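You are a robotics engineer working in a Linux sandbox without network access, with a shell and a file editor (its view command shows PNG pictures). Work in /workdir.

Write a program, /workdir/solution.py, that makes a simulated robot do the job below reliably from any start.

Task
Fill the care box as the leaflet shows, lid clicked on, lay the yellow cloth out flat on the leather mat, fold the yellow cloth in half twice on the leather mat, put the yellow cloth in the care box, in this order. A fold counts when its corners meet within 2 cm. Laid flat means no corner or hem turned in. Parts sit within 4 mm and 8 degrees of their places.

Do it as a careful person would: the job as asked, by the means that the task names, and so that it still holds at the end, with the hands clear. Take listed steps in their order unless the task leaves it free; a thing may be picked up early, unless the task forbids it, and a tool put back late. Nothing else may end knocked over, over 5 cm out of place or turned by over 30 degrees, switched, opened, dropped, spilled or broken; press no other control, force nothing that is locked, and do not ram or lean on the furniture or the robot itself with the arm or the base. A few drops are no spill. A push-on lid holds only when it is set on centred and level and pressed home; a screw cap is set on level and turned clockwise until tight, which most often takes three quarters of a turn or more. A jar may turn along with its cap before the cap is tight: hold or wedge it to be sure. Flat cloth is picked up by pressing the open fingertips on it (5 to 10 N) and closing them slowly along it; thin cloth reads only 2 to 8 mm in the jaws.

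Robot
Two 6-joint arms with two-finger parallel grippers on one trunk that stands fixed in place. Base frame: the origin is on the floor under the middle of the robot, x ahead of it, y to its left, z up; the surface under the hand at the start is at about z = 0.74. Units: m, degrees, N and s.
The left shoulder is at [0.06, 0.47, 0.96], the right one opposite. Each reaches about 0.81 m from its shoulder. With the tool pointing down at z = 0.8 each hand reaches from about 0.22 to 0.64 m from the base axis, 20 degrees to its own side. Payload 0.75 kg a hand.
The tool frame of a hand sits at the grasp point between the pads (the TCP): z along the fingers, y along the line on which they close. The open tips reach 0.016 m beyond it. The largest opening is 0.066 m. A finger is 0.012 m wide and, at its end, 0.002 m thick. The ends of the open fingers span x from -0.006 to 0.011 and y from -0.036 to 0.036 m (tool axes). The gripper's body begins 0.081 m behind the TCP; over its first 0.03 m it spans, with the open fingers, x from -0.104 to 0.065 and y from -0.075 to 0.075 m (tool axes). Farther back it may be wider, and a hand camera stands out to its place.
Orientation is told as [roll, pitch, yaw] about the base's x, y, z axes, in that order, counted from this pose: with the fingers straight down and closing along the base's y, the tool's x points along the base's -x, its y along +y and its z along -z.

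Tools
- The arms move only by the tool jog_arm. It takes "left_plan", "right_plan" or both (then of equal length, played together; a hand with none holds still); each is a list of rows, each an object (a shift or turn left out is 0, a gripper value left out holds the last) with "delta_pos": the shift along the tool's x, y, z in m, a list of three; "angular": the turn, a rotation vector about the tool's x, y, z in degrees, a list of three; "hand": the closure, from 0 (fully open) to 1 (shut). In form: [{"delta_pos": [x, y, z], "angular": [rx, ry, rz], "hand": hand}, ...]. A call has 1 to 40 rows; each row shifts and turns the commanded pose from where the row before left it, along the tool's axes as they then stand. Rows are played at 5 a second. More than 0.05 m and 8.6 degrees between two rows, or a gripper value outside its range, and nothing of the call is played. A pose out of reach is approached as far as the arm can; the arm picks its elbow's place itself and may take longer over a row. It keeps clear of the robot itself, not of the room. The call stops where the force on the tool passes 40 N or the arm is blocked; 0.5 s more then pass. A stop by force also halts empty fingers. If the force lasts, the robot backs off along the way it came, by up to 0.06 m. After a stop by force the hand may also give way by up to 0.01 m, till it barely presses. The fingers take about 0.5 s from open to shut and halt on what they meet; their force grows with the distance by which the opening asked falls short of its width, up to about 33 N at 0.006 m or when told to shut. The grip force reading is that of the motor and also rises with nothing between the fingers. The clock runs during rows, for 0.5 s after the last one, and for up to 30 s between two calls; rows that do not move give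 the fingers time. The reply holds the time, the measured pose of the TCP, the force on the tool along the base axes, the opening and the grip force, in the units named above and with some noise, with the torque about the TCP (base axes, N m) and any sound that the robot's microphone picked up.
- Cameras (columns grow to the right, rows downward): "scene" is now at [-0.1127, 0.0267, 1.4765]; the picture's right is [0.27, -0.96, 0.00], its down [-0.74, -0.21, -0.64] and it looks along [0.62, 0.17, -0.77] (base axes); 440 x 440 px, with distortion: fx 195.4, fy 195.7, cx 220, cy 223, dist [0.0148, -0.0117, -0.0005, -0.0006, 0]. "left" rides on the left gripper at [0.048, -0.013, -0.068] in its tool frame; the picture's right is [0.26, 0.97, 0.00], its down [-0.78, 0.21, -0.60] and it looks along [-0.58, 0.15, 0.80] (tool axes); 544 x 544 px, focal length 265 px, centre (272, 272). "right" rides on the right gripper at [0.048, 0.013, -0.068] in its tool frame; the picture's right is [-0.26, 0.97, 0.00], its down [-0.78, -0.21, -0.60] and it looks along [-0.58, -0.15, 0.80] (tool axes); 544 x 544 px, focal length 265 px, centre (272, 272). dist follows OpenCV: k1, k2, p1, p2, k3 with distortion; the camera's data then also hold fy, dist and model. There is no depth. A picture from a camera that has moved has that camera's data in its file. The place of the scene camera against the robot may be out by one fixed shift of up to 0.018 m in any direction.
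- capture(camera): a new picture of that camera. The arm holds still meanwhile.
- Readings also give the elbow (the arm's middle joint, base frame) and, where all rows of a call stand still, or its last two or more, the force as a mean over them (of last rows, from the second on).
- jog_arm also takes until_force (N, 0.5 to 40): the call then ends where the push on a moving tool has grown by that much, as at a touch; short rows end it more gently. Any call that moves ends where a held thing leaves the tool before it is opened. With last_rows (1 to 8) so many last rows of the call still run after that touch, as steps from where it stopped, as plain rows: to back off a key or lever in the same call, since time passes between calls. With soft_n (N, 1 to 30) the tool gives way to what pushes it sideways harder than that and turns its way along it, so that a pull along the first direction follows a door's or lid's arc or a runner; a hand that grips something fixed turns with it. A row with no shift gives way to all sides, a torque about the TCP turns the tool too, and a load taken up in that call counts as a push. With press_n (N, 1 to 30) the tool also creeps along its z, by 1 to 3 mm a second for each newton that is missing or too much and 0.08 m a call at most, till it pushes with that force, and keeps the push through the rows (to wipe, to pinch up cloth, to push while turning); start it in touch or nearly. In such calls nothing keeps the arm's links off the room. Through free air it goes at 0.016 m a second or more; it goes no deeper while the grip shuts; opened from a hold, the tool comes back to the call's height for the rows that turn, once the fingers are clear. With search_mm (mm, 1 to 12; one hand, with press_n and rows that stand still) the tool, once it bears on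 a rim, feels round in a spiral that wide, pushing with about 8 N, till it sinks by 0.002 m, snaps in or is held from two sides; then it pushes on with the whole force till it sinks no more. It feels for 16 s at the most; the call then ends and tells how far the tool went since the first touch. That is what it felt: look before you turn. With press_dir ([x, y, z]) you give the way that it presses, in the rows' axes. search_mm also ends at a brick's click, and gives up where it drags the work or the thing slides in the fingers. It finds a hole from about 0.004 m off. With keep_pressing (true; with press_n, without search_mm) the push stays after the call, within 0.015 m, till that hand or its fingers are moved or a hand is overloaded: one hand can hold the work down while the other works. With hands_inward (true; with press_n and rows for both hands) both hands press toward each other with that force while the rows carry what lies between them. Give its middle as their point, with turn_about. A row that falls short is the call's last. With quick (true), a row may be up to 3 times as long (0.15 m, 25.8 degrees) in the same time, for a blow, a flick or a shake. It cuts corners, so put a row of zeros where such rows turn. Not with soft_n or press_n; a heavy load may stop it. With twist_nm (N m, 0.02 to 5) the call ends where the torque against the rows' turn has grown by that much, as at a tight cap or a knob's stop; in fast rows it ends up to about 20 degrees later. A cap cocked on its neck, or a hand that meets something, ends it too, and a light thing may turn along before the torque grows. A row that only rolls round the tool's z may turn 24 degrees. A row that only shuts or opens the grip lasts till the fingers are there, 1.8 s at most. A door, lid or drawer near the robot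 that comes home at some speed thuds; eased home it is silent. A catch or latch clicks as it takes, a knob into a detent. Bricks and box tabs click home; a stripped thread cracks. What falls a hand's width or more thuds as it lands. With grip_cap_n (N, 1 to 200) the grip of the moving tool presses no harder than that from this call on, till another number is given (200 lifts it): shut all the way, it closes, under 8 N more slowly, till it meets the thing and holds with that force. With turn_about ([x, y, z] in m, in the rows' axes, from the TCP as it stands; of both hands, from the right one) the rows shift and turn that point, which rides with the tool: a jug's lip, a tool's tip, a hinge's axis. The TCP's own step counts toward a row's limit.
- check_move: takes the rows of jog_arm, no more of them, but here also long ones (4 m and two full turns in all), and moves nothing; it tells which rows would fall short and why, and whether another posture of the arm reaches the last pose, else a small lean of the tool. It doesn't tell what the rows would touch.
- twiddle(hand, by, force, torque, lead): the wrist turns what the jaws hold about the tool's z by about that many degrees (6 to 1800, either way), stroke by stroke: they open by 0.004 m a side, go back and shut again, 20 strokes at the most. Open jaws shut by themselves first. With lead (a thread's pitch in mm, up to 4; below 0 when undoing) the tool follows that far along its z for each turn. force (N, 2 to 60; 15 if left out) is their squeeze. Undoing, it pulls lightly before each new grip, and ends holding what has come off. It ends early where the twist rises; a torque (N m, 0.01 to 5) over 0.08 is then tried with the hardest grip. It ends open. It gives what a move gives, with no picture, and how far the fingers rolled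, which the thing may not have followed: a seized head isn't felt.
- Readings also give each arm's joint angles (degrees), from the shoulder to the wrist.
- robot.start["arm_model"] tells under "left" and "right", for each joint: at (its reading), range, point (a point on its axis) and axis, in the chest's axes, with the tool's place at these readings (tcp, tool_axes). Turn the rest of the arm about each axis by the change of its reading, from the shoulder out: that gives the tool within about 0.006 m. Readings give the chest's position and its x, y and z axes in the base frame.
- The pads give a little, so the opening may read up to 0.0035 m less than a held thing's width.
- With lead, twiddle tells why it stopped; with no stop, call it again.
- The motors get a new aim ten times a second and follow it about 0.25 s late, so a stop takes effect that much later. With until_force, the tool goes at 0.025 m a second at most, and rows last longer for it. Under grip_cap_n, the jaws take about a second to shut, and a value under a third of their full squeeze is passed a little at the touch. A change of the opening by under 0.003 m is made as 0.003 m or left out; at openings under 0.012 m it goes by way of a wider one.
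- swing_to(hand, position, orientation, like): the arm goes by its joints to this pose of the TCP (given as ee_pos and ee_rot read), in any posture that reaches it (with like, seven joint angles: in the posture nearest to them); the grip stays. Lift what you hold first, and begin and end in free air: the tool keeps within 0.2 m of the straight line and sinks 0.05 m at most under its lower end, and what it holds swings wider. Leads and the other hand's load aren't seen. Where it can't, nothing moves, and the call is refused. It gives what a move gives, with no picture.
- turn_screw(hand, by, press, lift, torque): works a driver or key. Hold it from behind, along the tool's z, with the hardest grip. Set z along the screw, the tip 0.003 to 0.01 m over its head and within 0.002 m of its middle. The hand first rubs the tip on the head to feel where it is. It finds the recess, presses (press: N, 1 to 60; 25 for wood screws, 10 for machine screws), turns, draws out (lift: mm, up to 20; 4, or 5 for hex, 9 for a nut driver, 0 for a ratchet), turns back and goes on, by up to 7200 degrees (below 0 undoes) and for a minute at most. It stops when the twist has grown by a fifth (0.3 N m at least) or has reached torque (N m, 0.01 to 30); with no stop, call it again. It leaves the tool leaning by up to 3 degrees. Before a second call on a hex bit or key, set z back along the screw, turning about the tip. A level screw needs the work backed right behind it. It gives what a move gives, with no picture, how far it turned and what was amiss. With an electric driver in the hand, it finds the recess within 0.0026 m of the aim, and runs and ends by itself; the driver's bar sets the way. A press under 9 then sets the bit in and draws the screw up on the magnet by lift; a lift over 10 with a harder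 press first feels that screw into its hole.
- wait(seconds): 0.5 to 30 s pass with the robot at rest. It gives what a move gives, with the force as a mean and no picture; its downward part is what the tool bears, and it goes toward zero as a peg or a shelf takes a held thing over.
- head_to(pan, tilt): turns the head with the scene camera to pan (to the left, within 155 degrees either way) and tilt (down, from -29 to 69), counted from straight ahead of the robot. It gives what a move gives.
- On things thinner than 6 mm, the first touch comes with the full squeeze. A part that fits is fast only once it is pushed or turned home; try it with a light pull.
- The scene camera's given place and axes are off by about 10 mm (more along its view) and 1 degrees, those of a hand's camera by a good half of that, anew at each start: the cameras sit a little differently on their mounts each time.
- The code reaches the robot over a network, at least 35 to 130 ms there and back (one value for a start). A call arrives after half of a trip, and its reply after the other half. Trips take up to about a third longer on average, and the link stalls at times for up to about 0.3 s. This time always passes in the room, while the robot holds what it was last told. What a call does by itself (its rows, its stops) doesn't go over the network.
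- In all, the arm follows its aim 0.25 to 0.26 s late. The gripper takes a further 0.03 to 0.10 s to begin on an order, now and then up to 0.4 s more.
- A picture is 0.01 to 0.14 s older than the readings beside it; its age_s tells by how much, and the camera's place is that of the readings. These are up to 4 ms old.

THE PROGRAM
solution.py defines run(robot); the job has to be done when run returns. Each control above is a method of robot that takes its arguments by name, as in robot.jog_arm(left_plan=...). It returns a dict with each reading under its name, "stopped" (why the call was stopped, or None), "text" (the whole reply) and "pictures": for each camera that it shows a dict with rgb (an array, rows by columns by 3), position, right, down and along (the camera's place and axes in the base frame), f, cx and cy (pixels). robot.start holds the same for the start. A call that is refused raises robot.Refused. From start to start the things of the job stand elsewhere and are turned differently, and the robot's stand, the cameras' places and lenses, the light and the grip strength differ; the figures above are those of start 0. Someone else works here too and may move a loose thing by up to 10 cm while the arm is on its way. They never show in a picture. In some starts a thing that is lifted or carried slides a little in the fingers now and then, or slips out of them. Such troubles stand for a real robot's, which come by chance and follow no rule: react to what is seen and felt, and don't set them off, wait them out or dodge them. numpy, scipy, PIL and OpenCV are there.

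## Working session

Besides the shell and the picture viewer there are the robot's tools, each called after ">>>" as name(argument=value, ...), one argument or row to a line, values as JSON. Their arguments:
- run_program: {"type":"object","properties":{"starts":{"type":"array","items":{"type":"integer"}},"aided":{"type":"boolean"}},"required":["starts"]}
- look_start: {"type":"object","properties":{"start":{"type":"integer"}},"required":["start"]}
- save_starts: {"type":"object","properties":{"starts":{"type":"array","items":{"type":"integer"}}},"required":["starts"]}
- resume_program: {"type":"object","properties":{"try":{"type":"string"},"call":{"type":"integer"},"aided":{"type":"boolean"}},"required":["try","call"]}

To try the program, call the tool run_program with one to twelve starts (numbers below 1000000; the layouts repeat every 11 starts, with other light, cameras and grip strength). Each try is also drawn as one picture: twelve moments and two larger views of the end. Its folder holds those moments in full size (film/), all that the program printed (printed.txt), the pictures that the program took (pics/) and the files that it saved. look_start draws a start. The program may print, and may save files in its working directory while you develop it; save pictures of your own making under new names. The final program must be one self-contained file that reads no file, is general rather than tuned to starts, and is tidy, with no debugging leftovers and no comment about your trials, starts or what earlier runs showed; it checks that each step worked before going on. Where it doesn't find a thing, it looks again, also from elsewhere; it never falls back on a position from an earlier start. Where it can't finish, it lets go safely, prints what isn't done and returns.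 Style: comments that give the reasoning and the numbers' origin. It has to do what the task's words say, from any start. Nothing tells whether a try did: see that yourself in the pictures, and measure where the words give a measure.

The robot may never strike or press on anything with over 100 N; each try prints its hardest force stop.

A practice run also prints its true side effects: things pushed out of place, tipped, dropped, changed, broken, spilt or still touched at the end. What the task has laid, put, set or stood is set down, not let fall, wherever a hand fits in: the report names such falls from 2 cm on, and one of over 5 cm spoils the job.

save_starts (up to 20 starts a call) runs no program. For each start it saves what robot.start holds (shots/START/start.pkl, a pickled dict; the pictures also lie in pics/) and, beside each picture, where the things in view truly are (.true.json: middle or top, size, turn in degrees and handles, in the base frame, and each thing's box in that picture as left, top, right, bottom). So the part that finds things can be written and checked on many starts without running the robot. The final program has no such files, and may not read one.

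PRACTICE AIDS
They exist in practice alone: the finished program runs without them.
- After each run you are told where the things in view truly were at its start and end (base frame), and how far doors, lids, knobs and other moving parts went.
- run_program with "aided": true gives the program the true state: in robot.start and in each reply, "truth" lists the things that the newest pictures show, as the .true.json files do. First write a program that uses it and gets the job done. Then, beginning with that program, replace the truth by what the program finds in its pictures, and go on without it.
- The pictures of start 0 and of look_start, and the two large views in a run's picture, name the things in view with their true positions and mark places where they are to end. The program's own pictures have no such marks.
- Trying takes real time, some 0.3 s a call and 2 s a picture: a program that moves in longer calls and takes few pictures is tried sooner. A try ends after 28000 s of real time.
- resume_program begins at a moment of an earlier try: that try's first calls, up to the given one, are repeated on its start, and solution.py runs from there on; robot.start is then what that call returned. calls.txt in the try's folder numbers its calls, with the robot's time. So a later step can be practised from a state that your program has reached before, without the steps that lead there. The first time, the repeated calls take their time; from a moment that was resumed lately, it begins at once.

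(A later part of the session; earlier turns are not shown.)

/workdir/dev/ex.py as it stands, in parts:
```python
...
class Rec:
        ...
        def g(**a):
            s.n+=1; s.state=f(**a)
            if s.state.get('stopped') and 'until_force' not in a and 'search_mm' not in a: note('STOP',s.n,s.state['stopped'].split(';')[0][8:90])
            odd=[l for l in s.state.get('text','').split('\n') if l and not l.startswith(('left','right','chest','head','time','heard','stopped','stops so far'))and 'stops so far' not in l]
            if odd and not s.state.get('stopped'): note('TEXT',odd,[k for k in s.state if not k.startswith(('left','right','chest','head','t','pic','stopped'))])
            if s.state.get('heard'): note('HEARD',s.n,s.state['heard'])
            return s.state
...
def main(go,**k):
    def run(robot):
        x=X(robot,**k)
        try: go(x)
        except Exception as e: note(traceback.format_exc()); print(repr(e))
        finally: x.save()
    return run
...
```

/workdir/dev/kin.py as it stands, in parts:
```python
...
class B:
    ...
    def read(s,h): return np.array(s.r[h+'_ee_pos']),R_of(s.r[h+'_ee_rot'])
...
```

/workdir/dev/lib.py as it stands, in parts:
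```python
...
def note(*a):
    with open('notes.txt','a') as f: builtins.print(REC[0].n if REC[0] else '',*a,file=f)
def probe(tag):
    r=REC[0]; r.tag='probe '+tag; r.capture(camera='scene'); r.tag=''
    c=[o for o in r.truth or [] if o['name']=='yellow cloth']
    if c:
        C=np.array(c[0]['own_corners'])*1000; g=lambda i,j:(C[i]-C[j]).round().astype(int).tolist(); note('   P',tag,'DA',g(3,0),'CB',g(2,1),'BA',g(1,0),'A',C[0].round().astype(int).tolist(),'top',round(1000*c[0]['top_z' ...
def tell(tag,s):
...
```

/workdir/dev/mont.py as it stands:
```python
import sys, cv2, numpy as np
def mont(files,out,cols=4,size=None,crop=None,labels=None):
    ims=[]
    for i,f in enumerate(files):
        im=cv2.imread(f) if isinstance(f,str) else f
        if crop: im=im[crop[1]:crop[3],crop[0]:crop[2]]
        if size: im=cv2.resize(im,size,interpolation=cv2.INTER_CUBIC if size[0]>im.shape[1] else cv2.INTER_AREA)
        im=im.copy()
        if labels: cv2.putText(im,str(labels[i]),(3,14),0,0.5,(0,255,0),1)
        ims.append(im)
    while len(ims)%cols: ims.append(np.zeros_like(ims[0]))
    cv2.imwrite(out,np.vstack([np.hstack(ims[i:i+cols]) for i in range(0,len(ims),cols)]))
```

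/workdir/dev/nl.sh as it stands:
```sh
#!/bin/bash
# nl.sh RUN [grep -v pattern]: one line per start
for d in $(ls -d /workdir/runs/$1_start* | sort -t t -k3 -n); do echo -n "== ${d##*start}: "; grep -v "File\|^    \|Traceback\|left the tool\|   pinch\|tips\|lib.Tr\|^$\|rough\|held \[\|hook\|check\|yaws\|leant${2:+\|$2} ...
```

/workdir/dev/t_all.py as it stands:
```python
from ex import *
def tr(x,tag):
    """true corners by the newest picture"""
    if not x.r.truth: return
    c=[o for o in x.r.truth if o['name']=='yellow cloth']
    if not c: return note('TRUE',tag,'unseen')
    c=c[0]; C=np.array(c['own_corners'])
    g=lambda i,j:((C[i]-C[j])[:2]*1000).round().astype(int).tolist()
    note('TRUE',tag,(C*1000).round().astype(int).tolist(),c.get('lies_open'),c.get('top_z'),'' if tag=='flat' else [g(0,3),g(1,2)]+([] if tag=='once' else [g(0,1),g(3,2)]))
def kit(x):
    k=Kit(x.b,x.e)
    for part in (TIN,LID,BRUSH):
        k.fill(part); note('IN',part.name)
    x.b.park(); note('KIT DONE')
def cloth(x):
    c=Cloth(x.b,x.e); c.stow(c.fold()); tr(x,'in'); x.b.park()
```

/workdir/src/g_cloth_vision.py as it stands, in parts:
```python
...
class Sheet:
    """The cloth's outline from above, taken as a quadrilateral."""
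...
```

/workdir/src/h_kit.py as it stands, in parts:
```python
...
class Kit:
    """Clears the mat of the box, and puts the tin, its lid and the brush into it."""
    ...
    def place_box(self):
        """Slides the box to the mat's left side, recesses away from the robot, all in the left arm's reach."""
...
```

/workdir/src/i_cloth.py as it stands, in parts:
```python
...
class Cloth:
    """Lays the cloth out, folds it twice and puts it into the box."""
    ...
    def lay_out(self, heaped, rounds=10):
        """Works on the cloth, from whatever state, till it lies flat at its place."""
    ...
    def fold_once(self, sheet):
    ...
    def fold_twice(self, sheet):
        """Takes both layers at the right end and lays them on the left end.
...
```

>>> run_program(
  starts=[9],
  aided=true,
)

```text
start 9: the program ran to its end; ended at 1459 s after 890 calls; force stops 0; side effects: none; picture: runs/111_start9/film.png
truly, at the start (base frame, m): care box middle [0.414, 0.419, 0.753], turned 177.0 degrees; polish tin middle [0.59, -0.036, 0.759], turned -91.0 degrees; polish brush middle [0.645, -0.203, 0.757], turned -90.0 degrees; polish tin lid middle [0.522, -0.143, 0.745], turned 49.0 degrees; yellow cloth middle [0.389, -0.132, 0.758], its own corners [[0.358, -0.022, 0.741], [0.364, -0.124, 0.741], [0.49, -0.229, 0.741], [0.319, -0.151, 0.741]], 24% lying open; leather mat top [0.455, 0.195, 0.742], turned -90.0 degrees; care box top [0.416, 0.456, 0.746], turned 177.0 degrees; long candle arm middle [0.31, -0.595, 0.769], turned -90.0 degrees; candlestick foot middle [0.49, -0.595, 0.819], turned -90.0 degrees; care kit leaflet middle [0.771, 0.144, 0.873], turned -89.0 degrees; drip pan middle [0.41, -0.355, 0.745], turned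 -90.0 degrees; drip pan middle [0.315, -0.355, 0.745], turned -90.0 degrees
truly, at the end (base frame, m): care box middle [0.449, 0.504, 0.751], turned -91.0 degrees; polish tin middle [0.555, 0.569, 0.764], turned -29.0 degrees; polish brush middle [0.553, 0.458, 0.763], turned -91.0 degrees; polish tin lid middle [0.555, 0.569, 0.78], turned 118.0 degrees; yellow cloth middle [0.367, 0.274, 0.761], its own corners [[0.308, 0.354, 0.753], [0.363, 0.353, 0.747], [0.357, 0.203, 0.743], [0.433, 0.195, 0.753]], 23% lying open; leather mat top [0.455, 0.195, 0.742], turned -90.0 degrees; care box top [0.412, 0.504, 0.745], turned -91.0 degrees; drip pan middle [0.315, -0.355, 0.745], turned -90.0 degrees; flat offcut middle [0.265, 0.752, 0.888], turned -173.0 degrees; drip pan middle [0.41, -0.355, 0.745], turned -90.0 degrees; long candle arm middle [0.31, -0.595, 0.769], turned -90.0 degrees; drip pan middle [0.315, -0.26, 0.745], turned -90.0 degrees; drip pan middle [0.41, -0.26, 0.745], turned -90.0 degrees; drip pan middle [0.5, -0.307, 0.745], turned -90.0 degrees; large forged hook middle [0.07, 0.73, 0.883], turned -172.0 degrees; candlestick foot middle [0.49, -0.595, 0.819], turned -90.0 degrees
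no corner of the cloth was found; trying again
no corner of the cloth was found; trying again
a corner of the cloth was lost from sight; trying again
a corner of the cloth was lost from sight; trying again
a corner of the cloth was lost from sight; trying again
no corner of the cloth was found; trying again
no corner of the cloth was found; trying again
no corner of the cloth was found; trying again
no corner of the cloth was found; trying again
Stopped: the cloth does not lie flat.  Not done: folding the cloth, the cloth into the box.
the cloth does not lie flat; trying again
```

```bash
cd /workdir; python3 dev/at.py 110 twice 3 0.32 0.13 0.58 0.42 0.0006; dev/nl.sh 110 "width\|take\|P " | cut -c1-200 | grep "twice\|once\|=="
```

```text
6
== 0: 67 a corner of the cloth was not gripped|
== 1: 83 flat 0.962 [284,284,294,285] [417,393] [98,110,93,109] [427,196] -2 TRUE 0.97 z750 [284,286,287,292,395,418]
   109 once 0.487 [134,297,148,302] [331,330] [93,103,90,83] [414,206] -4 TRUE 0.5 z759 [9,11]|109 {'leans': (0,45,0,0),'ts': (0,0.45,0.6,1),'a': 0.07,'short': 0.008}
   143 twice 0.261 [152,146,136,157] [208,209] [94,96,102,100] [426,303] 3 TRUE 0.28 z759 [1,11,12,13,23,24]|
== 2: 86 flat 0.959 [280,289,293,284] [417,393] [99,107,95,109] [436,180] 0 TRUE 0.97 z751 [282,284,291,291,394,417]
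   114 once 0.497 [121,312,145,288] [331,324] [102,116,93,105] [416,180] 2 TRUE 0.51 z760 [22,27]|lib.Miss: the first fold is uneven|
== 3: 86 flat 0.969 [285,287,289,286] [415,396] [98,110,104,107] [424,192] -1 TRUE 0.98 z750 [285,285,289,292,396,417]
   113 once 0.492 [130,300,144,303] [331,331] [101,112,97,81] [410,201] -5 TRUE 0.51 z769 [10,13]|113 {'leans': (0,45,0,0),'ts': (0,0.45,0.6,1),'a': 0.055,'short': 0.008}
   148 twice 0.252 [142,151,133,155] [207,204] [95,108,82,104] [418,294] -2 TRUE 0.27 z781 [4,10,13,15,15,17]|
== 4: 87 flat 0.878 [287,281,279,249] [385,390] [100,102,98,103] [432,171] 2 TRUE 0.89 z772 [248,278,286,288,387,390]|
== 5: 95 flat 0.968 [284,287,294,285] [417,396] [100,108,94,108] [433,196] -4 TRUE 0.97 z751 [285,287,290,293,398,418]
   122 once 0.496 [128,305,146,289] [324,329] [121,103,91,98] [411,197] -7 TRUE 0.51 z767 [11,16]|122 {'leans': (0,45,0,0),'ts': (0,0.45,0.6,1),'a': 0.07,'short': 0.008}
   157 twice 0.244 [150,151,138,131] [198,205] [100,95,118,96] [424,277] -8 TRUE 0.26 z764 [10,11,11,12,17,21]|
== 6: 87 flat 0.970 [284,288,295,284] [420,394] [102,110,93,104] [433,186] -1 TRUE 0.96 z751 [284,285,290,293,394,420]
   113 once 0.492 [113,312,140,295] [328,329] [112,120,105,108] [417,191] 0 TRUE 0.51 z769 [24,25]|lib.Miss: the first fold is uneven|
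== 7: 86 flat 0.969 [281,290,294,287] [420,394] [97,112,93,108] [439,194] -4 TRUE 0.97 z751 [284,287,291,291,397,419]
   113 once 0.494 [115,310,148,291] [328,327] [114,119,95,99] [418,199] -2 TRUE 0.51 z769 [17,18]|lib.Miss: the first fold is uneven|
== 8: 86 flat 0.967 [285,285,294,284] [418,394] [101,111,93,104] [426,242] -1 TRUE 0.98 z751 [284,285,287,293,394,418]|107 SHORT|109 SHORT
   114 once 0.497 [123,307,148,288] [327,326] [104,117,93,96] [418,251] -6 TRUE 0.51 z759 [15,19]|114 {'leans': (0,67,0,0),'ts': (0,0.45,0.6,1),'a': 0.07,'short': 0.008}
   150 twice 0.231 [151,151,146,111] [186,208] [118,86,96,98] [432,363] -2 TRUE 0.24 z785 [6,9,10,14,14,15]|
== 9: 89 flat 0.960 [281,285,290,287] [414,395] [100,111,104,101] [431,185] -1 TRUE 0.97 z752 [282,287,291,293,396,419]
   117 once 0.494 [139,302,142,288] [328,325] [96,100,104,103] [416,190] -2 TRUE 0.51 z754 [9,12]|117 {'leans': (0,45,0,0),'ts': (0,0.45,0.6,1),'a': 0.07,'short': 0.008}
   152 twice 0.249 [147,151,143,138] [201,208] [103,94,97,113] [419,265] -1 TRUE 0.26 z761 [0,6,6,9,10,10]|
== 10: 85 flat 0.969 [283,287,294,288] [418,397] [98,111,92,107] [430,192] -5 TRUE 0.97 z751 [284,289,289,291,397,417]
   112 once 0.490 [124,302,146,296] [327,329] [105,118,95,88] [409,197] -4 TRUE 0.51 z768 [14,14]|112 {'leans': (0,67,0,0),'ts': (0,0.45,0.6,1),'a': 0.055,'short': 0.008}
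   148 twice 0.234 [152,130,144,126] [193,198] [100,106,119,98] [422,322] 3 TRUE 0.25 z785 [14,14,17,18,29,31]|
== 15: 93 flat 0.971 [284,289,293,288] [418,397] [97,109,95,105] [441,198] -6 TRUE 0.97 z751 [284,289,291,291,398,419]|
```

View /workdir/dev/m.png

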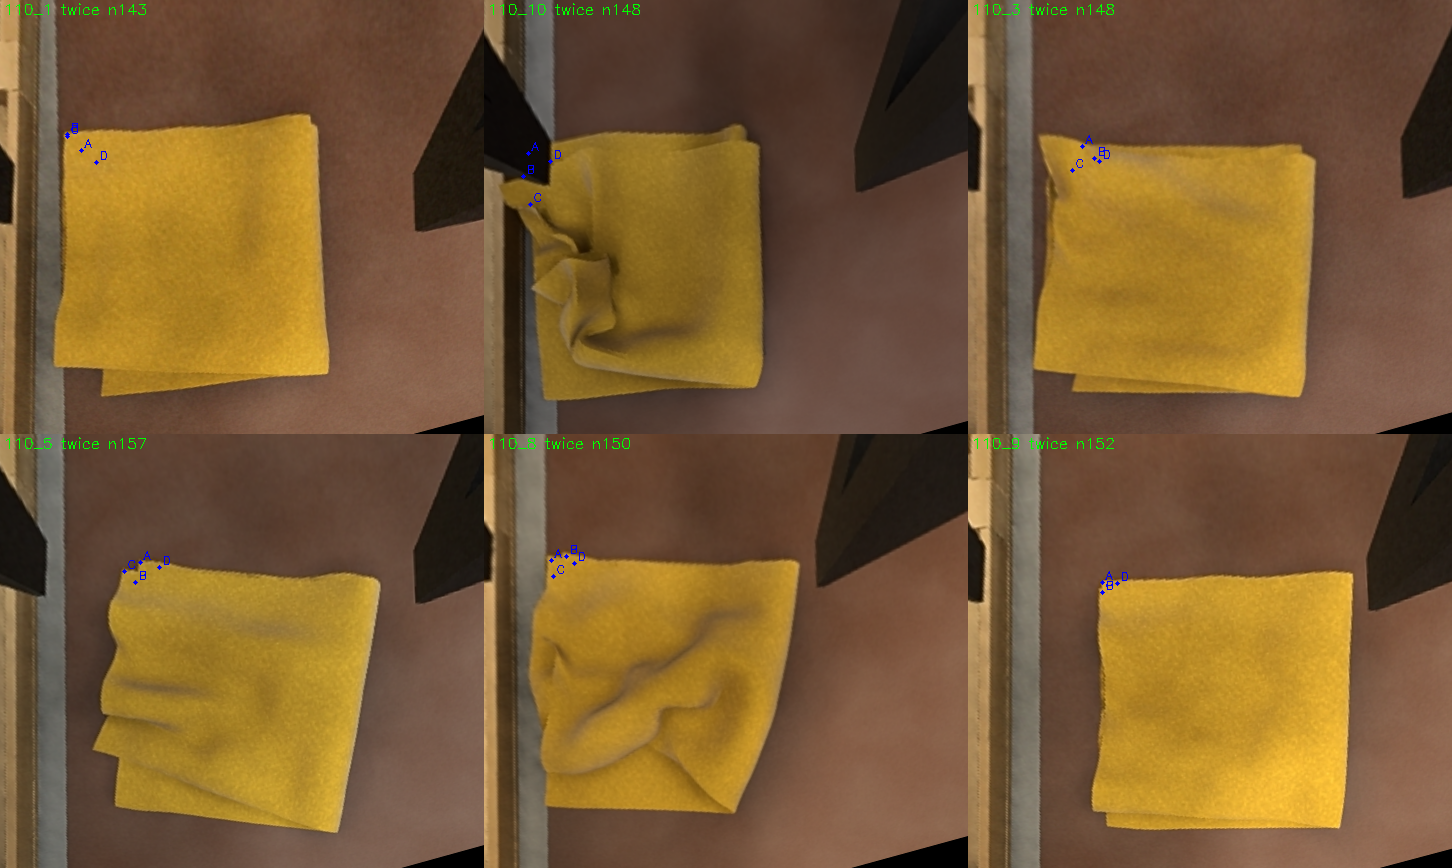

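```bash
cd /workdir; python3 - <<'E'
s=open('dev/lib.py').read()
s=s.replace("""note('   P',tag,'DA',g(3,0),'CB',g(2,1),'BA',g(1,0),'A',C[0].round().astype(int).tolist(),'top',round(1000*c[0]['top_z']))""","""note('   P',tag,'A',C[0,:2].round().astype(int).tolist(),'D',g(3,0)[:2],'B',g(1,0),'C',g(2,0),round(1000*c[0]['top_z']))""")
open('dev/lib.py','w').write(s)
E
cat > dev/t_v4.py <<'E'
from t_all import *
def go(x):
    c=Cloth(x.b,x.e)
    Kit(x.b,x.e).place_box()
    s=c.lay_out(True,2)
    Sheet.is_rectangle=lambda *a:True
    c.fold_twice(c.fold_once(s))
E
cat > solution.py <<'E'
import sys; sys.path.insert(0,'/workdir/dev')
from t_v4 import *
run=main(go)
E
grep -n "def spread" -A3 src/i_cloth.py | head -3; ls runs/111_start9/; cat runs/111_start9/calls.txt | sed -n 300,420p | awk '{printf "%s ", $0} NR%3==0{print ""}' | cut -c1-230 | head -5
```

```text
251:    def spread(self, yaws):
252-        """Lifts the cloth by two neighbouring corners and lays it on the mat, towards the robot."""
253-        body = self.body
calls.txt
film
film.png
pics
printed.txt
solution.py
300 376.0 s capture 301 377.2 s jog_arm 302 378.1 s jog_arm 
303 378.9 s jog_arm 304 379.7 s jog_arm 305 380.5 s jog_arm 
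306 381.5 s jog_arm 307 383.1 s jog_arm 308 387.7 s jog_arm 
309 389.6 s jog_arm 310 393.4 s jog_arm 311 394.4 s jog_arm 
312 394.6 s capture 313 396.4 s jog_arm 314 397.4 s jog_arm 
```

>>> run_program(
  starts=[1,2,3,4,5,6,7,8,9,10,15],
  aided=true,
)

```text
start 1: the program ran to its end; ended at 235 s after 149 calls; force stops 0; side effects: none; picture: runs/112_start1/film.png
truly, at the start (base frame, m): care box middle [0.425, 0.459, 0.752], turned 81.0 degrees; polish tin middle [0.517, -0.023, 0.759], turned -69.0 degrees; polish brush middle [0.651, -0.134, 0.757], turned 77.0 degrees; polish tin lid middle [0.557, -0.11, 0.745], turned 173.0 degrees; yellow cloth middle [0.389, -0.132, 0.758], its own corners [[0.358, -0.022, 0.741], [0.364, -0.124, 0.741], [0.49, -0.229, 0.741], [0.319, -0.151, 0.741]], 24% lying open; leather mat top [0.455, 0.195, 0.742], turned -90.0 degrees; care box top [0.461, 0.453, 0.746], turned 81.0 degrees; drip pan middle [0.315, -0.26, 0.745], turned -90.0 degrees; drip pan middle [0.41, -0.26, 0.745], turned -90.0 degrees; drip pan middle [0.315, -0.355, 0.745], turned -90.0 degrees; drip pan middle [0.5, -0.307, 0.745], turned -90.0 degrees; drip pan middle [0.41, -0.355, 0.745], turned -90.0 degrees; short candle arm middle [0.585, -0.32, 0.767], turned -90.0 degrees
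truly, at the end (base frame, m): care box middle [0.46, 0.502, 0.751], turned -92.0 degrees; polish tin middle [0.517, -0.023, 0.759], turned -69.0 degrees; polish brush middle [0.651, -0.134, 0.757], turned 77.0 degrees; polish tin lid middle [0.557, -0.11, 0.745], turned 173.0 degrees; yellow cloth middle [0.426, 0.273, 0.747], its own corners [[0.499, 0.337, 0.743], [0.503, 0.344, 0.746], [0.492, 0.337, 0.746], [0.49, 0.329, 0.743]], 27% lying open; leather mat top [0.455, 0.195, 0.742], turned -90.0 degrees; care box top [0.423, 0.504, 0.745], turned -92.0 degrees; drip pan middle [0.315, -0.355, 0.745], turned -90.0 degrees; drip pan middle [0.41, -0.355, 0.745], turned -90.0 degrees; long candle arm middle [0.31, -0.595, 0.769], turned -90.0 degrees; drip pan middle [0.315, -0.26, 0.745], turned -90.0 degrees; drip pan middle [0.41, -0.26, 0.745], turned -90.0 degrees; drip pan middle [0.5, -0.307, 0.745], turned -90.0 degrees; candlestick foot middle [0.49, -0.595, 0.819], turned -90.0 degrees; short candle arm middle [0.585, -0.32, 0.767], turned -90.0 degrees; care kit leaflet middle [0.821, 0.238, 0.873], turned -90.0 degrees

start 2: the program ran to its end; ended at 252 s after 146 calls; force stops 0; side effects: none; picture: runs/112_start2/film.png
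truly, at the start (base frame, m): care box middle [0.457, 0.382, 0.753], turned 84.0 degrees; polish tin middle [0.476, -0.088, 0.759], turned -104.0 degrees; polish brush middle [0.615, -0.075, 0.757], turned -3.0 degrees; polish tin lid middle [0.607, -0.167, 0.745], turned 68.0 degrees; yellow cloth middle [0.389, -0.132, 0.758], its own corners [[0.358, -0.022, 0.741], [0.364, -0.124, 0.741], [0.49, -0.229, 0.741], [0.319, -0.151, 0.741]], 24% lying open; leather mat top [0.455, 0.195, 0.742], turned -90.0 degrees; care box top [0.494, 0.378, 0.747], turned 84.0 degrees; drip pan middle [0.315, -0.26, 0.745], turned -90.0 degrees; drip pan middle [0.41, -0.26, 0.745], turned -90.0 degrees; drip pan middle [0.5, -0.307, 0.745], turned -90.0 degrees; drip pan middle [0.315, -0.355, 0.745], turned -90.0 degrees; drip pan middle [0.41, -0.355, 0.745], turned -90.0 degrees; short candle arm middle [0.585, -0.32, 0.767], turned -90.0 degrees
truly, at the end (base frame, m): care box middle [0.44, 0.499, 0.751], turned -91.0 degrees; polish tin middle [0.476, -0.088, 0.759], turned -104.0 degrees; polish brush middle [0.615, -0.075, 0.757], turned -3.0 degrees; polish tin lid middle [0.607, -0.167, 0.745], turned 68.0 degrees; yellow cloth middle [0.408, 0.277, 0.746], its own corners [[0.474, 0.353, 0.745], [0.453, 0.345, 0.746], [0.476, 0.347, 0.745], [0.471, 0.342, 0.743]], 26% lying open; leather mat top [0.455, 0.195, 0.742], turned -90.0 degrees; care box top [0.403, 0.499, 0.745], turned -91.0 degrees; drip pan middle [0.315, -0.355, 0.745], turned -90.0 degrees; drip pan middle [0.41, -0.355, 0.745], turned -90.0 degrees; long candle arm middle [0.31, -0.595, 0.769], turned -90.0 degrees; drip pan middle [0.315, -0.26, 0.745], turned -90.0 degrees; drip pan middle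 [0.41, -0.26, 0.745], turned -90.0 degrees; drip pan middle [0.5, -0.307, 0.745], turned -90.0 degrees; candlestick foot middle [0.49, -0.595, 0.819], turned -90.0 degrees; short candle arm middle [0.585, -0.32, 0.767], turned -90.0 degrees; care kit leaflet middle [0.798, 0.187, 0.873], turned -89.0 degrees

start 3: the program ran to its end; ended at 246 s after 148 calls; force stops 0; side effects: none; picture: runs/112_start3/film.png
truly, at the start (base frame, m): care box middle [0.387, 0.442, 0.752], turned -178.0 degrees; polish tin middle [0.661, 0.179, 0.76], turned -9.0 degrees; polish brush middle [0.559, -0.066, 0.757], turned -2.0 degrees; polish tin lid middle [0.614, -0.151, 0.745], turned 100.0 degrees; yellow cloth middle [0.389, -0.132, 0.758], its own corners [[0.358, -0.022, 0.741], [0.364, -0.124, 0.741], [0.49, -0.228, 0.741], [0.319, -0.151, 0.741]], 24% lying open; leather mat top [0.455, 0.195, 0.742], turned -90.0 degrees; care box top [0.385, 0.479, 0.746], turned -178.0 degrees; drip pan middle [0.315, -0.26, 0.745], turned -90.0 degrees; drip pan middle [0.41, -0.26, 0.745], turned -90.0 degrees; drip pan middle [0.5, -0.307, 0.745], turned -90.0 degrees; drip pan middle [0.315, -0.355, 0.745], turned -90.0 degrees; drip pan middle [0.41, -0.355, 0.745], turned -90.0 degrees; care kit leaflet middle [0.812, 0.159, 0.873], turned -87.0 degrees; short candle arm middle [0.585, -0.32, 0.767], turned -90.0 degrees
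truly, at the end (base frame, m): care box middle [0.458, 0.501, 0.751], turned -90.0 degrees; polish tin middle [0.661, 0.179, 0.76], turned -9.0 degrees; polish brush middle [0.559, -0.066, 0.757], turned -2.0 degrees; polish tin lid middle [0.614, -0.151, 0.745], turned 100.0 degrees; yellow cloth middle [0.421, 0.29, 0.746], its own corners [[0.499, 0.342, 0.743], [0.476, 0.363, 0.743], [0.48, 0.366, 0.748], [0.493, 0.335, 0.743]], 27% lying open; leather mat top [0.455, 0.195, 0.742], turned -90.0 degrees; care box top [0.421, 0.501, 0.745], turned -90.0 degrees; drip pan middle [0.315, -0.355, 0.745], turned -90.0 degrees; drip pan middle [0.41, -0.355, 0.745], turned -90.0 degrees; long candle arm middle [0.31, -0.595, 0.769], turned -90.0 degrees; drip pan middle [0.315, -0.26, 0.745], turned -90.0 degrees; drip pan middle [0.41, -0.26, 0.745], turned -90.0 degrees; drip pan middle [0.5, -0.307, 0.745], turned -90.0 degrees; candlestick foot middle [0.49, -0.595, 0.819], turned -90.0 degrees; short candle arm middle [0.585, -0.32, 0.767], turned -90.0 degrees; care kit leaflet middle [0.812, 0.159, 0.873], turned -87.0 degrees

start 4: the program ran to its end; ended at 236 s after 146 calls; force stops 0; side effects: none; picture: runs/112_start4/film.png
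truly, at the start (base frame, m): care box middle [0.489, 0.428, 0.752], turned -101.0 degrees; polish tin middle [0.465, -0.044, 0.759], turned -2.0 degrees; polish brush middle [0.68, -0.155, 0.757], turned -9.0 degrees; polish tin lid middle [0.568, -0.142, 0.745], turned 91.0 degrees; yellow cloth middle [0.389, -0.132, 0.758], its own corners [[0.358, -0.022, 0.741], [0.364, -0.124, 0.741], [0.49, -0.229, 0.741], [0.319, -0.151, 0.741]], 24% lying open; leather mat top [0.455, 0.195, 0.742], turned -90.0 degrees; care box top [0.453, 0.435, 0.746], turned -101.0 degrees; long candle arm middle [0.31, -0.595, 0.769], turned -90.0 degrees; candlestick foot middle [0.49, -0.595, 0.819], turned -90.0 degrees
truly, at the end (base frame, m): care box middle [0.442, 0.503, 0.751], turned -90.0 degrees; polish tin middle [0.465, -0.044, 0.759], turned -2.0 degrees; polish brush middle [0.68, -0.155, 0.757], turned -9.0 degrees; polish tin lid middle [0.568, -0.142, 0.745], turned 91.0 degrees; yellow cloth middle [0.411, 0.273, 0.747], its own corners [[0.474, 0.346, 0.743], [0.471, 0.296, 0.745], [0.472, 0.343, 0.744], [0.467, 0.338, 0.743]], 26% lying open; leather mat top [0.455, 0.195, 0.742], turned -90.0 degrees; care box top [0.405, 0.503, 0.745], turned -90.0 degrees; drip pan middle [0.315, -0.355, 0.745], turned -90.0 degrees; drip pan middle [0.41, -0.355, 0.745], turned -90.0 degrees; long candle arm middle [0.31, -0.595, 0.769], turned -90.0 degrees; drip pan middle [0.315, -0.26, 0.745], turned -90.0 degrees; drip pan middle [0.41, -0.26, 0.745], turned -90.0 degrees; drip pan middle [0.5, -0.307, 0.745], turned -90.0 degrees; candlestick foot middle [0.49, -0.595, 0.819], turned -90.0 degrees; care kit leaflet middle [0.796, 0.173, 0.873], turned -96.0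 degrees; short candle arm middle [0.585, -0.32, 0.767], turned -90.0 degrees

start 5: the program ran to its end; ended at 252 s after 149 calls; force stops 0; side effects: none; picture: runs/112_start5/film.png
truly, at the start (base frame, m): care box middle [0.471, 0.415, 0.753], turned -11.0 degrees; polish tin middle [0.521, -0.056, 0.759], turned 172.0 degrees; polish brush middle [0.608, -0.087, 0.757], turned 102.0 degrees; polish tin lid middle [0.522, -0.142, 0.745], turned 95.0 degrees; yellow cloth middle [0.389, -0.132, 0.758], its own corners [[0.358, -0.022, 0.741], [0.364, -0.124, 0.741], [0.49, -0.228, 0.741], [0.319, -0.151, 0.741]], 24% lying open; leather mat top [0.455, 0.195, 0.742], turned -90.0 degrees; care box top [0.464, 0.378, 0.747], turned -11.0 degrees; drip pan middle [0.315, -0.26, 0.745], turned -90.0 degrees; drip pan middle [0.41, -0.26, 0.745], turned -90.0 degrees; drip pan middle [0.315, -0.355, 0.745], turned -90.0 degrees; drip pan middle [0.5, -0.307, 0.745], turned -90.0 degrees; drip pan middle [0.41, -0.355, 0.745], turned -90.0 degrees; short candle arm middle [0.585, -0.32, 0.767], turned -90.0 degrees
truly, at the end (base frame, m): care box middle [0.449, 0.503, 0.751], turned -91.0 degrees; polish tin middle [0.521, -0.056, 0.759], turned 172.0 degrees; polish brush middle [0.608, -0.087, 0.757], turned 102.0 degrees; polish tin lid middle [0.522, -0.142, 0.745], turned 95.0 degrees; yellow cloth middle [0.444, 0.305, 0.746], its own corners [[0.505, 0.372, 0.743], [0.509, 0.384, 0.746], [0.502, 0.386, 0.753], [0.502, 0.363, 0.743]], 27% lying open; leather mat top [0.455, 0.195, 0.742], turned -90.0 degrees; care box top [0.412, 0.504, 0.745], turned -91.0 degrees; drip pan middle [0.315, -0.355, 0.745], turned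 -90.0 degrees; drip pan middle [0.41, -0.355, 0.745], turned -90.0 degrees; long candle arm middle [0.31, -0.595, 0.769], turned -90.0 degrees; drip pan middle [0.315, -0.26, 0.745], turned -90.0 degrees; drip pan middle [0.41, -0.26, 0.745], turned -90.0 degrees; drip pan middle [0.5, -0.307, 0.745], turned -90.0 degrees; candlestick foot middle [0.49, -0.595, 0.819], turned -90.0 degrees; short candle arm middle [0.585, -0.32, 0.767], turned -90.0 degrees; care kit leaflet middle [0.821, 0.158, 0.873], turned -92.0 degrees

start 6: the program ran to its end; ended at 295 s after 178 calls; force stops 0; side effects: none; picture: runs/112_start6/film.png
truly, at the start (base frame, m): care box middle [0.489, 0.421, 0.753], turned -162.0 degrees; polish tin middle [0.576, -0.02, 0.759], turned -97.0 degrees; polish brush middle [0.676, 0.196, 0.757], turned -101.0 degrees; polish tin lid middle [0.616, -0.114, 0.745], turned -123.0 degrees; yellow cloth middle [0.389, -0.132, 0.758], its own corners [[0.358, -0.022, 0.741], [0.364, -0.124, 0.741], [0.49, -0.229, 0.741], [0.319, -0.151, 0.741]], 24% lying open; leather mat top [0.455, 0.195, 0.742], turned -90.0 degrees; care box top [0.478, 0.456, 0.746], turned -162.0 degrees; long candle arm middle [0.31, -0.595, 0.769], turned -90.0 degrees; candlestick foot middle [0.49, -0.595, 0.819], turned -90.0 degrees; drip pan middle [0.41, -0.355, 0.745], turned -90.0 degrees; drip pan middle [0.315, -0.355, 0.745], turned -90.0 degrees; candlestick leaflet middle [0.779, -0.595, 0.873], turned -90.0 degrees; drip pan middle [0.5, -0.307, 0.745], turned -90.0 degrees
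truly, at the end (base frame, m): care box middle [0.45, 0.503, 0.751], turned -90.0 degrees; polish tin middle [0.576, -0.02, 0.759], turned -97.0 degrees; polish brush middle [0.676, 0.196, 0.757], turned -101.0 degrees; polish tin lid middle [0.616, -0.114, 0.745], turned -123.0 degrees; yellow cloth middle [0.389, 0.238, 0.756], its own corners [[0.352, 0.332, 0.75], [0.396, 0.245, 0.744], [0.357, 0.047, 0.745], [0.399, 0.27, 0.743]], 34% lying open; leather mat top [0.455, 0.195, 0.742], turned -90.0 degrees; care box top [0.413, 0.503, 0.745], turned -90.0 degrees; drip pan middle [0.315, -0.355, 0.745], turned -90.0 degrees; drip pan middle [0.41, -0.355, 0.745], turned -90.0 degrees; long candle arm middle [0.31, -0.595, 0.769], turned -90.0 degrees; drip pan middle [0.315, -0.26, 0.745], turned -90.0 degrees; drip pan middle [0.41, -0.26, 0.745], turned -90.0 degrees; drip pan middle [0.5, -0.307, 0.745], turned -90.0 degrees; candlestick foot middle [0.49, -0.595, 0.819], turned -90.0 degrees; short candle arm middle [0.585, -0.32, 0.767], turned -90.0 degrees; flat offcut middle [0.265, 0.752, 0.888], turned -173.0 degrees
Trouble('the cloth does not lie flat')

start 7: the program ran to its end; ended at 282 s after 163 calls; force stops 0; side effects: none; picture: runs/112_start7/film.png
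truly, at the start (base frame, m): care box middle [0.454, 0.416, 0.753], turned 59.0 degrees; polish tin middle [0.493, -0.046, 0.759], turned -85.0 degrees; polish brush middle [0.628, -0.075, 0.757], turned -74.0 degrees; polish tin lid middle [0.661, 0.113, 0.747], turned 31.0 degrees; yellow cloth middle [0.389, -0.132, 0.758], its own corners [[0.358, -0.022, 0.741], [0.364, -0.124, 0.741], [0.49, -0.229, 0.741], [0.319, -0.151, 0.741]], 24% lying open; leather mat top [0.455, 0.195, 0.742], turned -90.0 degrees; care box top [0.486, 0.397, 0.747], turned 59.0 degrees; drip pan middle [0.315, -0.26, 0.745], turned -90.0 degrees; drip pan middle [0.41, -0.26, 0.745], turned -90.0 degrees; drip pan middle [0.315, -0.355, 0.745], turned -90.0 degrees; drip pan middle [0.41, -0.355, 0.745], turned -90.0 degrees; drip pan middle [0.5, -0.307, 0.745], turned -90.0 degrees
truly, at the end (base frame, m): care box middle [0.444, 0.503, 0.751], turned -89.0 degrees; polish tin middle [0.493, -0.046, 0.759], turned -85.0 degrees; polish brush middle [0.628, -0.075, 0.757], turned -74.0 degrees; polish tin lid middle [0.661, 0.113, 0.747], turned 31.0 degrees; yellow cloth middle [0.435, 0.284, 0.746], its own corners [[0.479, 0.372, 0.744], [0.488, 0.367, 0.747], [0.486, 0.365, 0.748], [0.48, 0.361, 0.743]], 27% lying open; leather mat top [0.455, 0.195, 0.742], turned -90.0 degrees; care box top [0.407, 0.503, 0.745], turned -89.0 degrees; drip pan middle [0.315, -0.355, 0.745], turned -90.0 degrees; drip pan middle [0.41, -0.355, 0.745], turned -90.0 degrees; long candle arm middle [0.31, -0.595, 0.769], turned -90.0 degrees; drip pan middle [0.315, -0.26, 0.745], turned -90.0 degrees; drip pan middle [0.41, -0.26, 0.745], turned -90.0 degrees; drip pan middle [0.5, -0.307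, 0.745], turned -90.0 degrees; care kit leaflet middle [0.809, 0.185, 0.873], turned -90.0 degrees; candlestick foot middle [0.49, -0.595, 0.819], turned -90.0 degrees; short candle arm middle [0.585, -0.32, 0.767], turned -90.0 degrees

start 8: the program ran to its end; ended at 258 s after 158 calls; force stops 0; side effects: none; picture: runs/112_start8/film.png
truly, at the start (base frame, m): care box middle [0.537, 0.444, 0.753], turned -9.0 degrees; polish tin middle [0.483, -0.009, 0.759], turned 81.0 degrees; polish brush middle [0.625, 0.081, 0.759], turned 124.0 degrees; polish tin lid middle [0.615, -0.061, 0.745], turned -85.0 degrees; yellow cloth middle [0.389, -0.082, 0.758], its own corners [[0.358, 0.028, 0.741], [0.364, -0.074, 0.741], [0.49, -0.179, 0.741], [0.319, -0.101, 0.741]], 24% lying open; leather mat top [0.455, 0.245, 0.742], turned -90.0 degrees; care box top [0.531, 0.408, 0.747], turned -9.0 degrees; drip pan middle [0.315, -0.21, 0.745], turned -90.0 degrees; drip pan middle [0.41, -0.21, 0.745], turned -90.0 degrees; care kit leaflet middle [0.805, 0.309, 0.873], turned -87.0 degrees; drip pan middle [0.315, -0.305, 0.745], turned -90.0 degrees; drip pan middle [0.41, -0.305, 0.745], turned -90.0 degrees
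truly, at the end (base frame, m): care box middle [0.454, 0.553, 0.751], turned -90.0 degrees; polish tin middle [0.483, -0.009, 0.759], turned 81.0 degrees; polish brush middle [0.625, 0.081, 0.759], turned 124.0 degrees; polish tin lid middle [0.615, -0.061, 0.745], turned -85.0 degrees; yellow cloth middle [0.435, 0.327, 0.746], its own corners [[0.512, 0.389, 0.744], [0.511, 0.391, 0.744], [0.506, 0.382, 0.746], [0.509, 0.385, 0.743]], 26% lying open; leather mat top [0.455, 0.245, 0.742], turned -90.0 degrees; care box top [0.417, 0.553, 0.745], turned -90.0 degrees; long candle arm middle [0.31, -0.545, 0.769], turned -90.0 degrees; drip pan middle [0.315, -0.305, 0.745], turned -90.0 degrees; drip pan middle [0.41, -0.305, 0.745], turned -90.0 degrees; care kit leaflet middle [0.805, 0.309, 0.873], turned -87.0 degrees; candlestick foot middle [0.49, -0.545, 0.819], turned -90.0 degrees; drip pan middle [0.315, -0.21, 0.745], turned -90.0 degrees; drip pan middle [0.41, -0.21, 0.745], turned -90.0 degrees; drip pan middle [0.5, -0.257, 0.745], turned -90.0 degrees; short candle arm middle [0.585, -0.27, 0.767], turned -90.0 degrees

start 9: the program ran to its end; ended at 255 s after 149 calls; force stops 0; side effects: none; picture: runs/112_start9/film.png
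truly, at the start (base frame, m): care box middle [0.414, 0.419, 0.753], turned 177.0 degrees; polish tin middle [0.59, -0.036, 0.759], turned -91.0 degrees; polish brush middle [0.645, -0.203, 0.757], turned -90.0 degrees; polish tin lid middle [0.522, -0.143, 0.745], turned 49.0 degrees; yellow cloth middle [0.389, -0.132, 0.758], its own corners [[0.358, -0.022, 0.741], [0.364, -0.124, 0.741], [0.49, -0.229, 0.741], [0.319, -0.151, 0.741]], 24% lying open; leather mat top [0.455, 0.195, 0.742], turned -90.0 degrees; care box top [0.416, 0.456, 0.746], turned 177.0 degrees; long candle arm middle [0.31, -0.595, 0.769], turned -90.0 degrees; candlestick foot middle [0.49, -0.595, 0.819], turned -90.0 degrees; care kit leaflet middle [0.771, 0.144, 0.873], turned -89.0 degrees; drip pan middle [0.41, -0.355, 0.745], turned -90.0 degrees; drip pan middle [0.315, -0.355, 0.745], turned -90.0 degrees
truly, at the end (base frame, m): care box middle [0.443, 0.502, 0.751], turned -90.0 degrees; polish tin middle [0.59, -0.036, 0.759], turned -91.0 degrees; polish brush middle [0.645, -0.203, 0.757], turned -90.0 degrees; polish tin lid middle [0.522, -0.143, 0.745], turned 49.0 degrees; yellow cloth middle [0.424, 0.274, 0.745], its own corners [[0.485, 0.356, 0.748], [0.479, 0.348, 0.749], [0.483, 0.347, 0.748], [0.481, 0.348, 0.744]], 27% lying open; leather mat top [0.455, 0.195, 0.742], turned -90.0 degrees; care box top [0.406, 0.501, 0.745], turned -90.0 degrees; drip pan middle [0.315, -0.355, 0.745], turned -90.0 degrees; drip pan middle [0.41, -0.355, 0.745], turned -90.0 degrees; long candle arm middle [0.31, -0.595, 0.769], turned -90.0 degrees; drip pan middle [0.315, -0.26, 0.745], turned -90.0 degrees; drip pan middle [0.41, -0.26, 0.745], turned -90.0 degrees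; care kit leaflet middle [0.771, 0.144, 0.873], turned -89.0 degrees; drip pan middle [0.5, -0.307, 0.745], turned -90.0 degrees; candlestick foot middle [0.49, -0.595, 0.819], turned -90.0 degrees; short candle arm middle [0.585, -0.32, 0.767], turned -90.0 degrees

start 10: the program ran to its end; ended at 235 s after 148 calls; force stops 0; side effects: none; picture: runs/112_start10/film.png
truly, at the start (base frame, m): care box middle [0.491, 0.42, 0.753], turned -123.0 degrees; polish tin middle [0.479, -0.052, 0.759], turned 141.0 degrees; polish brush middle [0.599, -0.077, 0.757], turned -94.0 degrees; polish tin lid middle [0.688, -0.198, 0.745], turned -65.0 degrees; yellow cloth middle [0.389, -0.132, 0.758], its own corners [[0.358, -0.022, 0.741], [0.364, -0.124, 0.741], [0.49, -0.229, 0.741], [0.319, -0.151, 0.741]], 24% lying open; leather mat top [0.455, 0.195, 0.742], turned -90.0 degrees; care box top [0.46, 0.441, 0.746], turned -123.0 degrees; drip pan middle [0.315, -0.26, 0.745], turned -90.0 degrees; drip pan middle [0.41, -0.26, 0.745], turned -90.0 degrees; drip pan middle [0.5, -0.307, 0.745], turned -90.0 degrees; drip pan middle [0.315, -0.355, 0.745], turned -90.0 degrees; drip pan middle [0.41, -0.355, 0.745], turned -90.0 degrees; short candle arm middle [0.585, -0.32, 0.767], turned -90.0 degrees
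truly, at the end (base frame, m): care box middle [0.448, 0.503, 0.751], turned -91.0 degrees; polish tin middle [0.479, -0.052, 0.759], turned 141.0 degrees; polish brush middle [0.599, -0.077, 0.757], turned -94.0 degrees; polish tin lid middle [0.688, -0.198, 0.745], turned -65.0 degrees; yellow cloth middle [0.427, 0.293, 0.746], its own corners [[0.471, 0.383, 0.746], [0.475, 0.362, 0.744], [0.465, 0.378, 0.759], [0.477, 0.367, 0.742]], 26% lying open; leather mat top [0.455, 0.195, 0.742], turned -90.0 degrees; care box top [0.411, 0.504, 0.745], turned -91.0 degrees; drip pan middle [0.315, -0.355, 0.745], turned -90.0 degrees; drip pan middle [0.41, -0.355, 0.745], turned -90.0 degrees; long candle arm middle [0.31, -0.595, 0.769], turned -90.0 degrees; drip pan middle [0.315, -0.26, 0.745], turned -90.0 degrees; drip pan middle [0.41, -0.26, 0.745], turned -90.0 degrees; drip pan middle [0.5, -0.307, 0.745], turned -90.0 degrees; care kit leaflet middle [0.8, 0.261, 0.873], turned -88.0 degrees; candlestick foot middle [0.49, -0.595, 0.819], turned -90.0 degrees; short candle arm middle [0.585, -0.32, 0.767], turned -90.0 degrees

start 15: the program ran to its end; ended at 238 s after 153 calls; force stops 0; side effects: none; picture: runs/112_start15/film.png
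truly, at the start (base frame, m): care box middle [0.489, 0.428, 0.752], turned -101.0 degrees; polish tin middle [0.465, -0.044, 0.759], turned -2.0 degrees; polish brush middle [0.68, -0.155, 0.757], turned -9.0 degrees; polish tin lid middle [0.568, -0.142, 0.745], turned 91.0 degrees; yellow cloth middle [0.389, -0.132, 0.758], its own corners [[0.358, -0.022, 0.741], [0.364, -0.124, 0.741], [0.49, -0.229, 0.741], [0.319, -0.151, 0.741]], 24% lying open; leather mat top [0.455, 0.195, 0.742], turned -90.0 degrees; care box top [0.453, 0.435, 0.746], turned -101.0 degrees; drip pan middle [0.315, -0.26, 0.745], turned -90.0 degrees; drip pan middle [0.41, -0.26, 0.745], turned -90.0 degrees; drip pan middle [0.315, -0.355, 0.745], turned -90.0 degrees
truly, at the end (base frame, m): care box middle [0.44, 0.504, 0.751], turned -91.0 degrees; polish tin middle [0.465, -0.044, 0.759], turned -2.0 degrees; polish brush middle [0.68, -0.155, 0.757], turned -9.0 degrees; polish tin lid middle [0.568, -0.142, 0.745], turned 91.0 degrees; yellow cloth middle [0.43, 0.311, 0.746], its own corners [[0.479, 0.395, 0.746], [0.481, 0.395, 0.747], [0.475, 0.392, 0.754], [0.475, 0.386, 0.743]], 26% lying open; leather mat top [0.455, 0.195, 0.742], turned -90.0 degrees; care box top [0.403, 0.505, 0.745], turned -91.0 degrees; drip pan middle [0.315, -0.355, 0.745], turned -90.0 degrees; drip pan middle [0.41, -0.355, 0.745], turned -90.0 degrees; long candle arm middle [0.31, -0.595, 0.769], turned -90.0 degrees; drip pan middle [0.315, -0.26, 0.745], turned -90.0 degrees; drip pan middle [0.41, -0.26, 0.745], turned -90.0 degrees; drip pan middle [0.5, -0.307, 0.745], turned -90.0 degrees; candlestick foot middle [0.49, -0.595, 0.819], turned -90.0 degrees; care kit leaflet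 middle [0.796, 0.173, 0.873], turned -96.0 degrees; short candle arm middle [0.585, -0.32, 0.767], turned -90.0 degrees
```

```bash
cd /workdir; for k in 1 2 3 4 5 6 7 8 9 10 15; do echo "== $k"; grep " once\| twice\|  P \| width" runs/112_start$k/notes.txt | tail -6 | sed 's/, /,/g; s/  */ /g; s/^[0-9]* //; s/^once.*TRUE/once/; s/^twice.*TRUE/twice/' | tr '\n' '|'; echo; done; python3 dev/t_f1.py 112 | sed 's/  */ /g'; python3 dev/at.py 112 'once|twice' 5 0.3 0.0 0.56 0.42 0.0012
```

```text
== 1
once 0.51 z757 [10,13]|width 0.0024|P shut A [498,335] D [-9,-8] B [-48,-283,16] C [-56,-291,12] 779|P landed A [499,337] D [-9,-8] B [-59,-73,36] C [-50,-78,30] 780|P free A [499,337] D [-9,-8] B [-1,8,1] C [-11,-9,11] 768|twice 0.27 z764 [7,8,8,12,13,20]|
== 2
once 0.51 z758 [11,13]|width 0.0026|P shut A [476,347] D [-3,-10] B [-28,-281,30] C [-45,-287,29] 777|P landed A [474,352] D [-3,-10] B [-20,-17,29] C [-22,-23,33] 791|P free A [474,352] D [-3,-10] B [-26,-7,0] C [-11,-11,4] 769|twice 0.26 z760 [6,7,11,18,22,23]|
== 3
once 0.51 z757 [10,10]|width 0.0023|P shut A [495,333] D [-6,-8] B [-56,-280,5] C [-70,-283,11] 764|P landed A [499,334] D [-6,-7] B [-17,-47,28] C [-35,-59,38] 783|P free A [499,334] D [-6,-7] B [-11,-39,26] C [-16,-49,35] 781|twice 0.27 z766 [5,9,31,31,33,34]|
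== 4
once 0.51 z755 [11,11]|width 0.002|P shut A [476,343] D [-7,-8] B [-11,-288,19] C [-21,-294,21] 768|P landed A [475,344] D [-7,-8] B [-9,-70,32] C [-25,-29,27] 785|P free A [474,344] D [-6,-8] B [-5,-59,6] C [-27,-24,-3] 774|twice 0.26 z768 [4,7,11,42,47,50]|
== 5
once 0.5 z754 [9,10]|width 0.0025|P shut A [505,328] D [-4,-8] B [-62,-256,42] C [-62,-270,26] 792|P landed A [508,327] D [-4,-8] B [-39,-51,59] C [-51,-59,45] 809|P free A [509,327] D [-5,-8] B [1,11,3] C [-9,8,11] 764|twice 0.27 z760 [7,9,13,14,22,23]|
== 6
width 0.0022|width 0.0018|width 0.002|width 0.0022|width 0.002|
== 7
once 0.5 z759 [12,14]|width 0.0029|P shut A [500,337] D [-2,-11] B [-31,-279,1] C [-35,-296,8] 779|P landed A [489,343] D [-1,-11] B [-23,-69,23] C [-26,-83,33] 799|P free A [490,343] D [-2,-11] B [4,-8,8] C [4,-15,6] 769|twice 0.27 z760 [3,7,10,10,10,11]|
== 8
once 0.5 z756 [5,8]|width 0.0023|P shut A [506,386] D [-3,-4] B [-56,-281,4] C [-66,-285,-2] 775|P landed A [512,389] D [-3,-4] B [-52,-79,35] C [-49,-81,34] 789|P free A [512,389] D [-3,-4] B [-5,3,1] C [-12,-11,2] 773|twice 0.26 z767 [2,4,5,6,9,10]|
== 9
once 0.51 z755 [9,10]|width 0.0024|P shut A [488,327] D [-6,-7] B [-44,-275,24] C [-47,-288,8] 773|P landed A [491,332] D [-5,-8] B [-29,-13,24] C [-34,-63,47] 796|P free A [491,332] D [-5,-8] B [-17,-9,-2] C [-7,-14,3] 764|twice 0.27 z758 [2,2,4,9,9,10]|
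== 10
once 0.52 z768 [18,18]|width 0.0024|P shut A [487,334] D [0,-16] B [-37,-286,-2] C [-66,-294,9] 770|P landed A [486,344] D [1,-16] B [-26,-25,-1] C [-60,-63,42] 791|P free A [486,344] D [1,-17] B [-2,-21,0] C [-8,-7,15] 768|twice 0.26 z766 [5,8,16,17,19,21]|
== 15
once 0.51 z757 [12,12]|width 0.0023|P shut A [497,346] D [-7,-10] B [-47,-281,10] C [-62,-288,2] 790|P landed A [494,350] D [-6,-10] B [-13,-11,27] C [-35,-54,49] 796|P free A [494,350] D [-6,-10] B [-2,-3,1] C [-7,-8,15] 762|twice 0.26 z760 [2,5,6,7,10,11]|
112_start1 skew 23 L [ 0.3 1.4 11. 2. ] R [ 8.6 10.2 23.4 2. ] DA,CB [ -9. -10. -1. -10.] top 0.757
112_start10 skew 21 L [ 0.1 2.1 12.9 2.1] R [ 6.3 6.6 24.1 2.1] DA,CB [ 1. -18. -3. -17.] top 0.768
112_start15 skew 21 L [-0.3 2.3 11.2 2.1] R [ 7.9 6.4 23.3 2.1] DA,CB [ -5. -11. 0. -12.] top 0.757
112_start2 skew 21 L [-1.4 -1.2 11.3 2.1] R [ 6.4 7.9 23. 2.1] DA,CB [ -4. -10. -2. -13.] top 0.758
112_start3 skew 22 L [-1.4 0.4 11.5 2.3] R [ 8.5 8.8 26.5 2.3] DA,CB [ -5. -9. 4. -10.] top 0.757
112_start4 skew 24 L [-2. -2.2 14.3 2. ] R [ 9.6 10.9 22.8 2. ] DA,CB [ -8. -8. 3. -11.] top 0.755
112_start5 skew 21 L [ 1.9 4.4 13.4 2.2] R [ 6.9 7.5 22.2 2.2] DA,CB [ -3. -8. 4. -10.] top 0.754
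112_start7 skew 21 L [-3. -1.8 9.8 2. ] R [ 8.3 9. 21.5 2. ] DA,CB [ -1. -12. -2. -14.] top 0.759
112_start8 skew 14 L [ 0.9 2.7 14.5 2. ] R [ 8.9 8.5 23.4 2. ] DA,CB [-3. -4. 4. -7.] top 0.756
112_start9 skew 22 L [ 1. 2.2 10.5 2. ] R [ 8.2 7.9 27. 2. ] DA,CB [ -5. -7. 1. -10.] top 0.755
20
```

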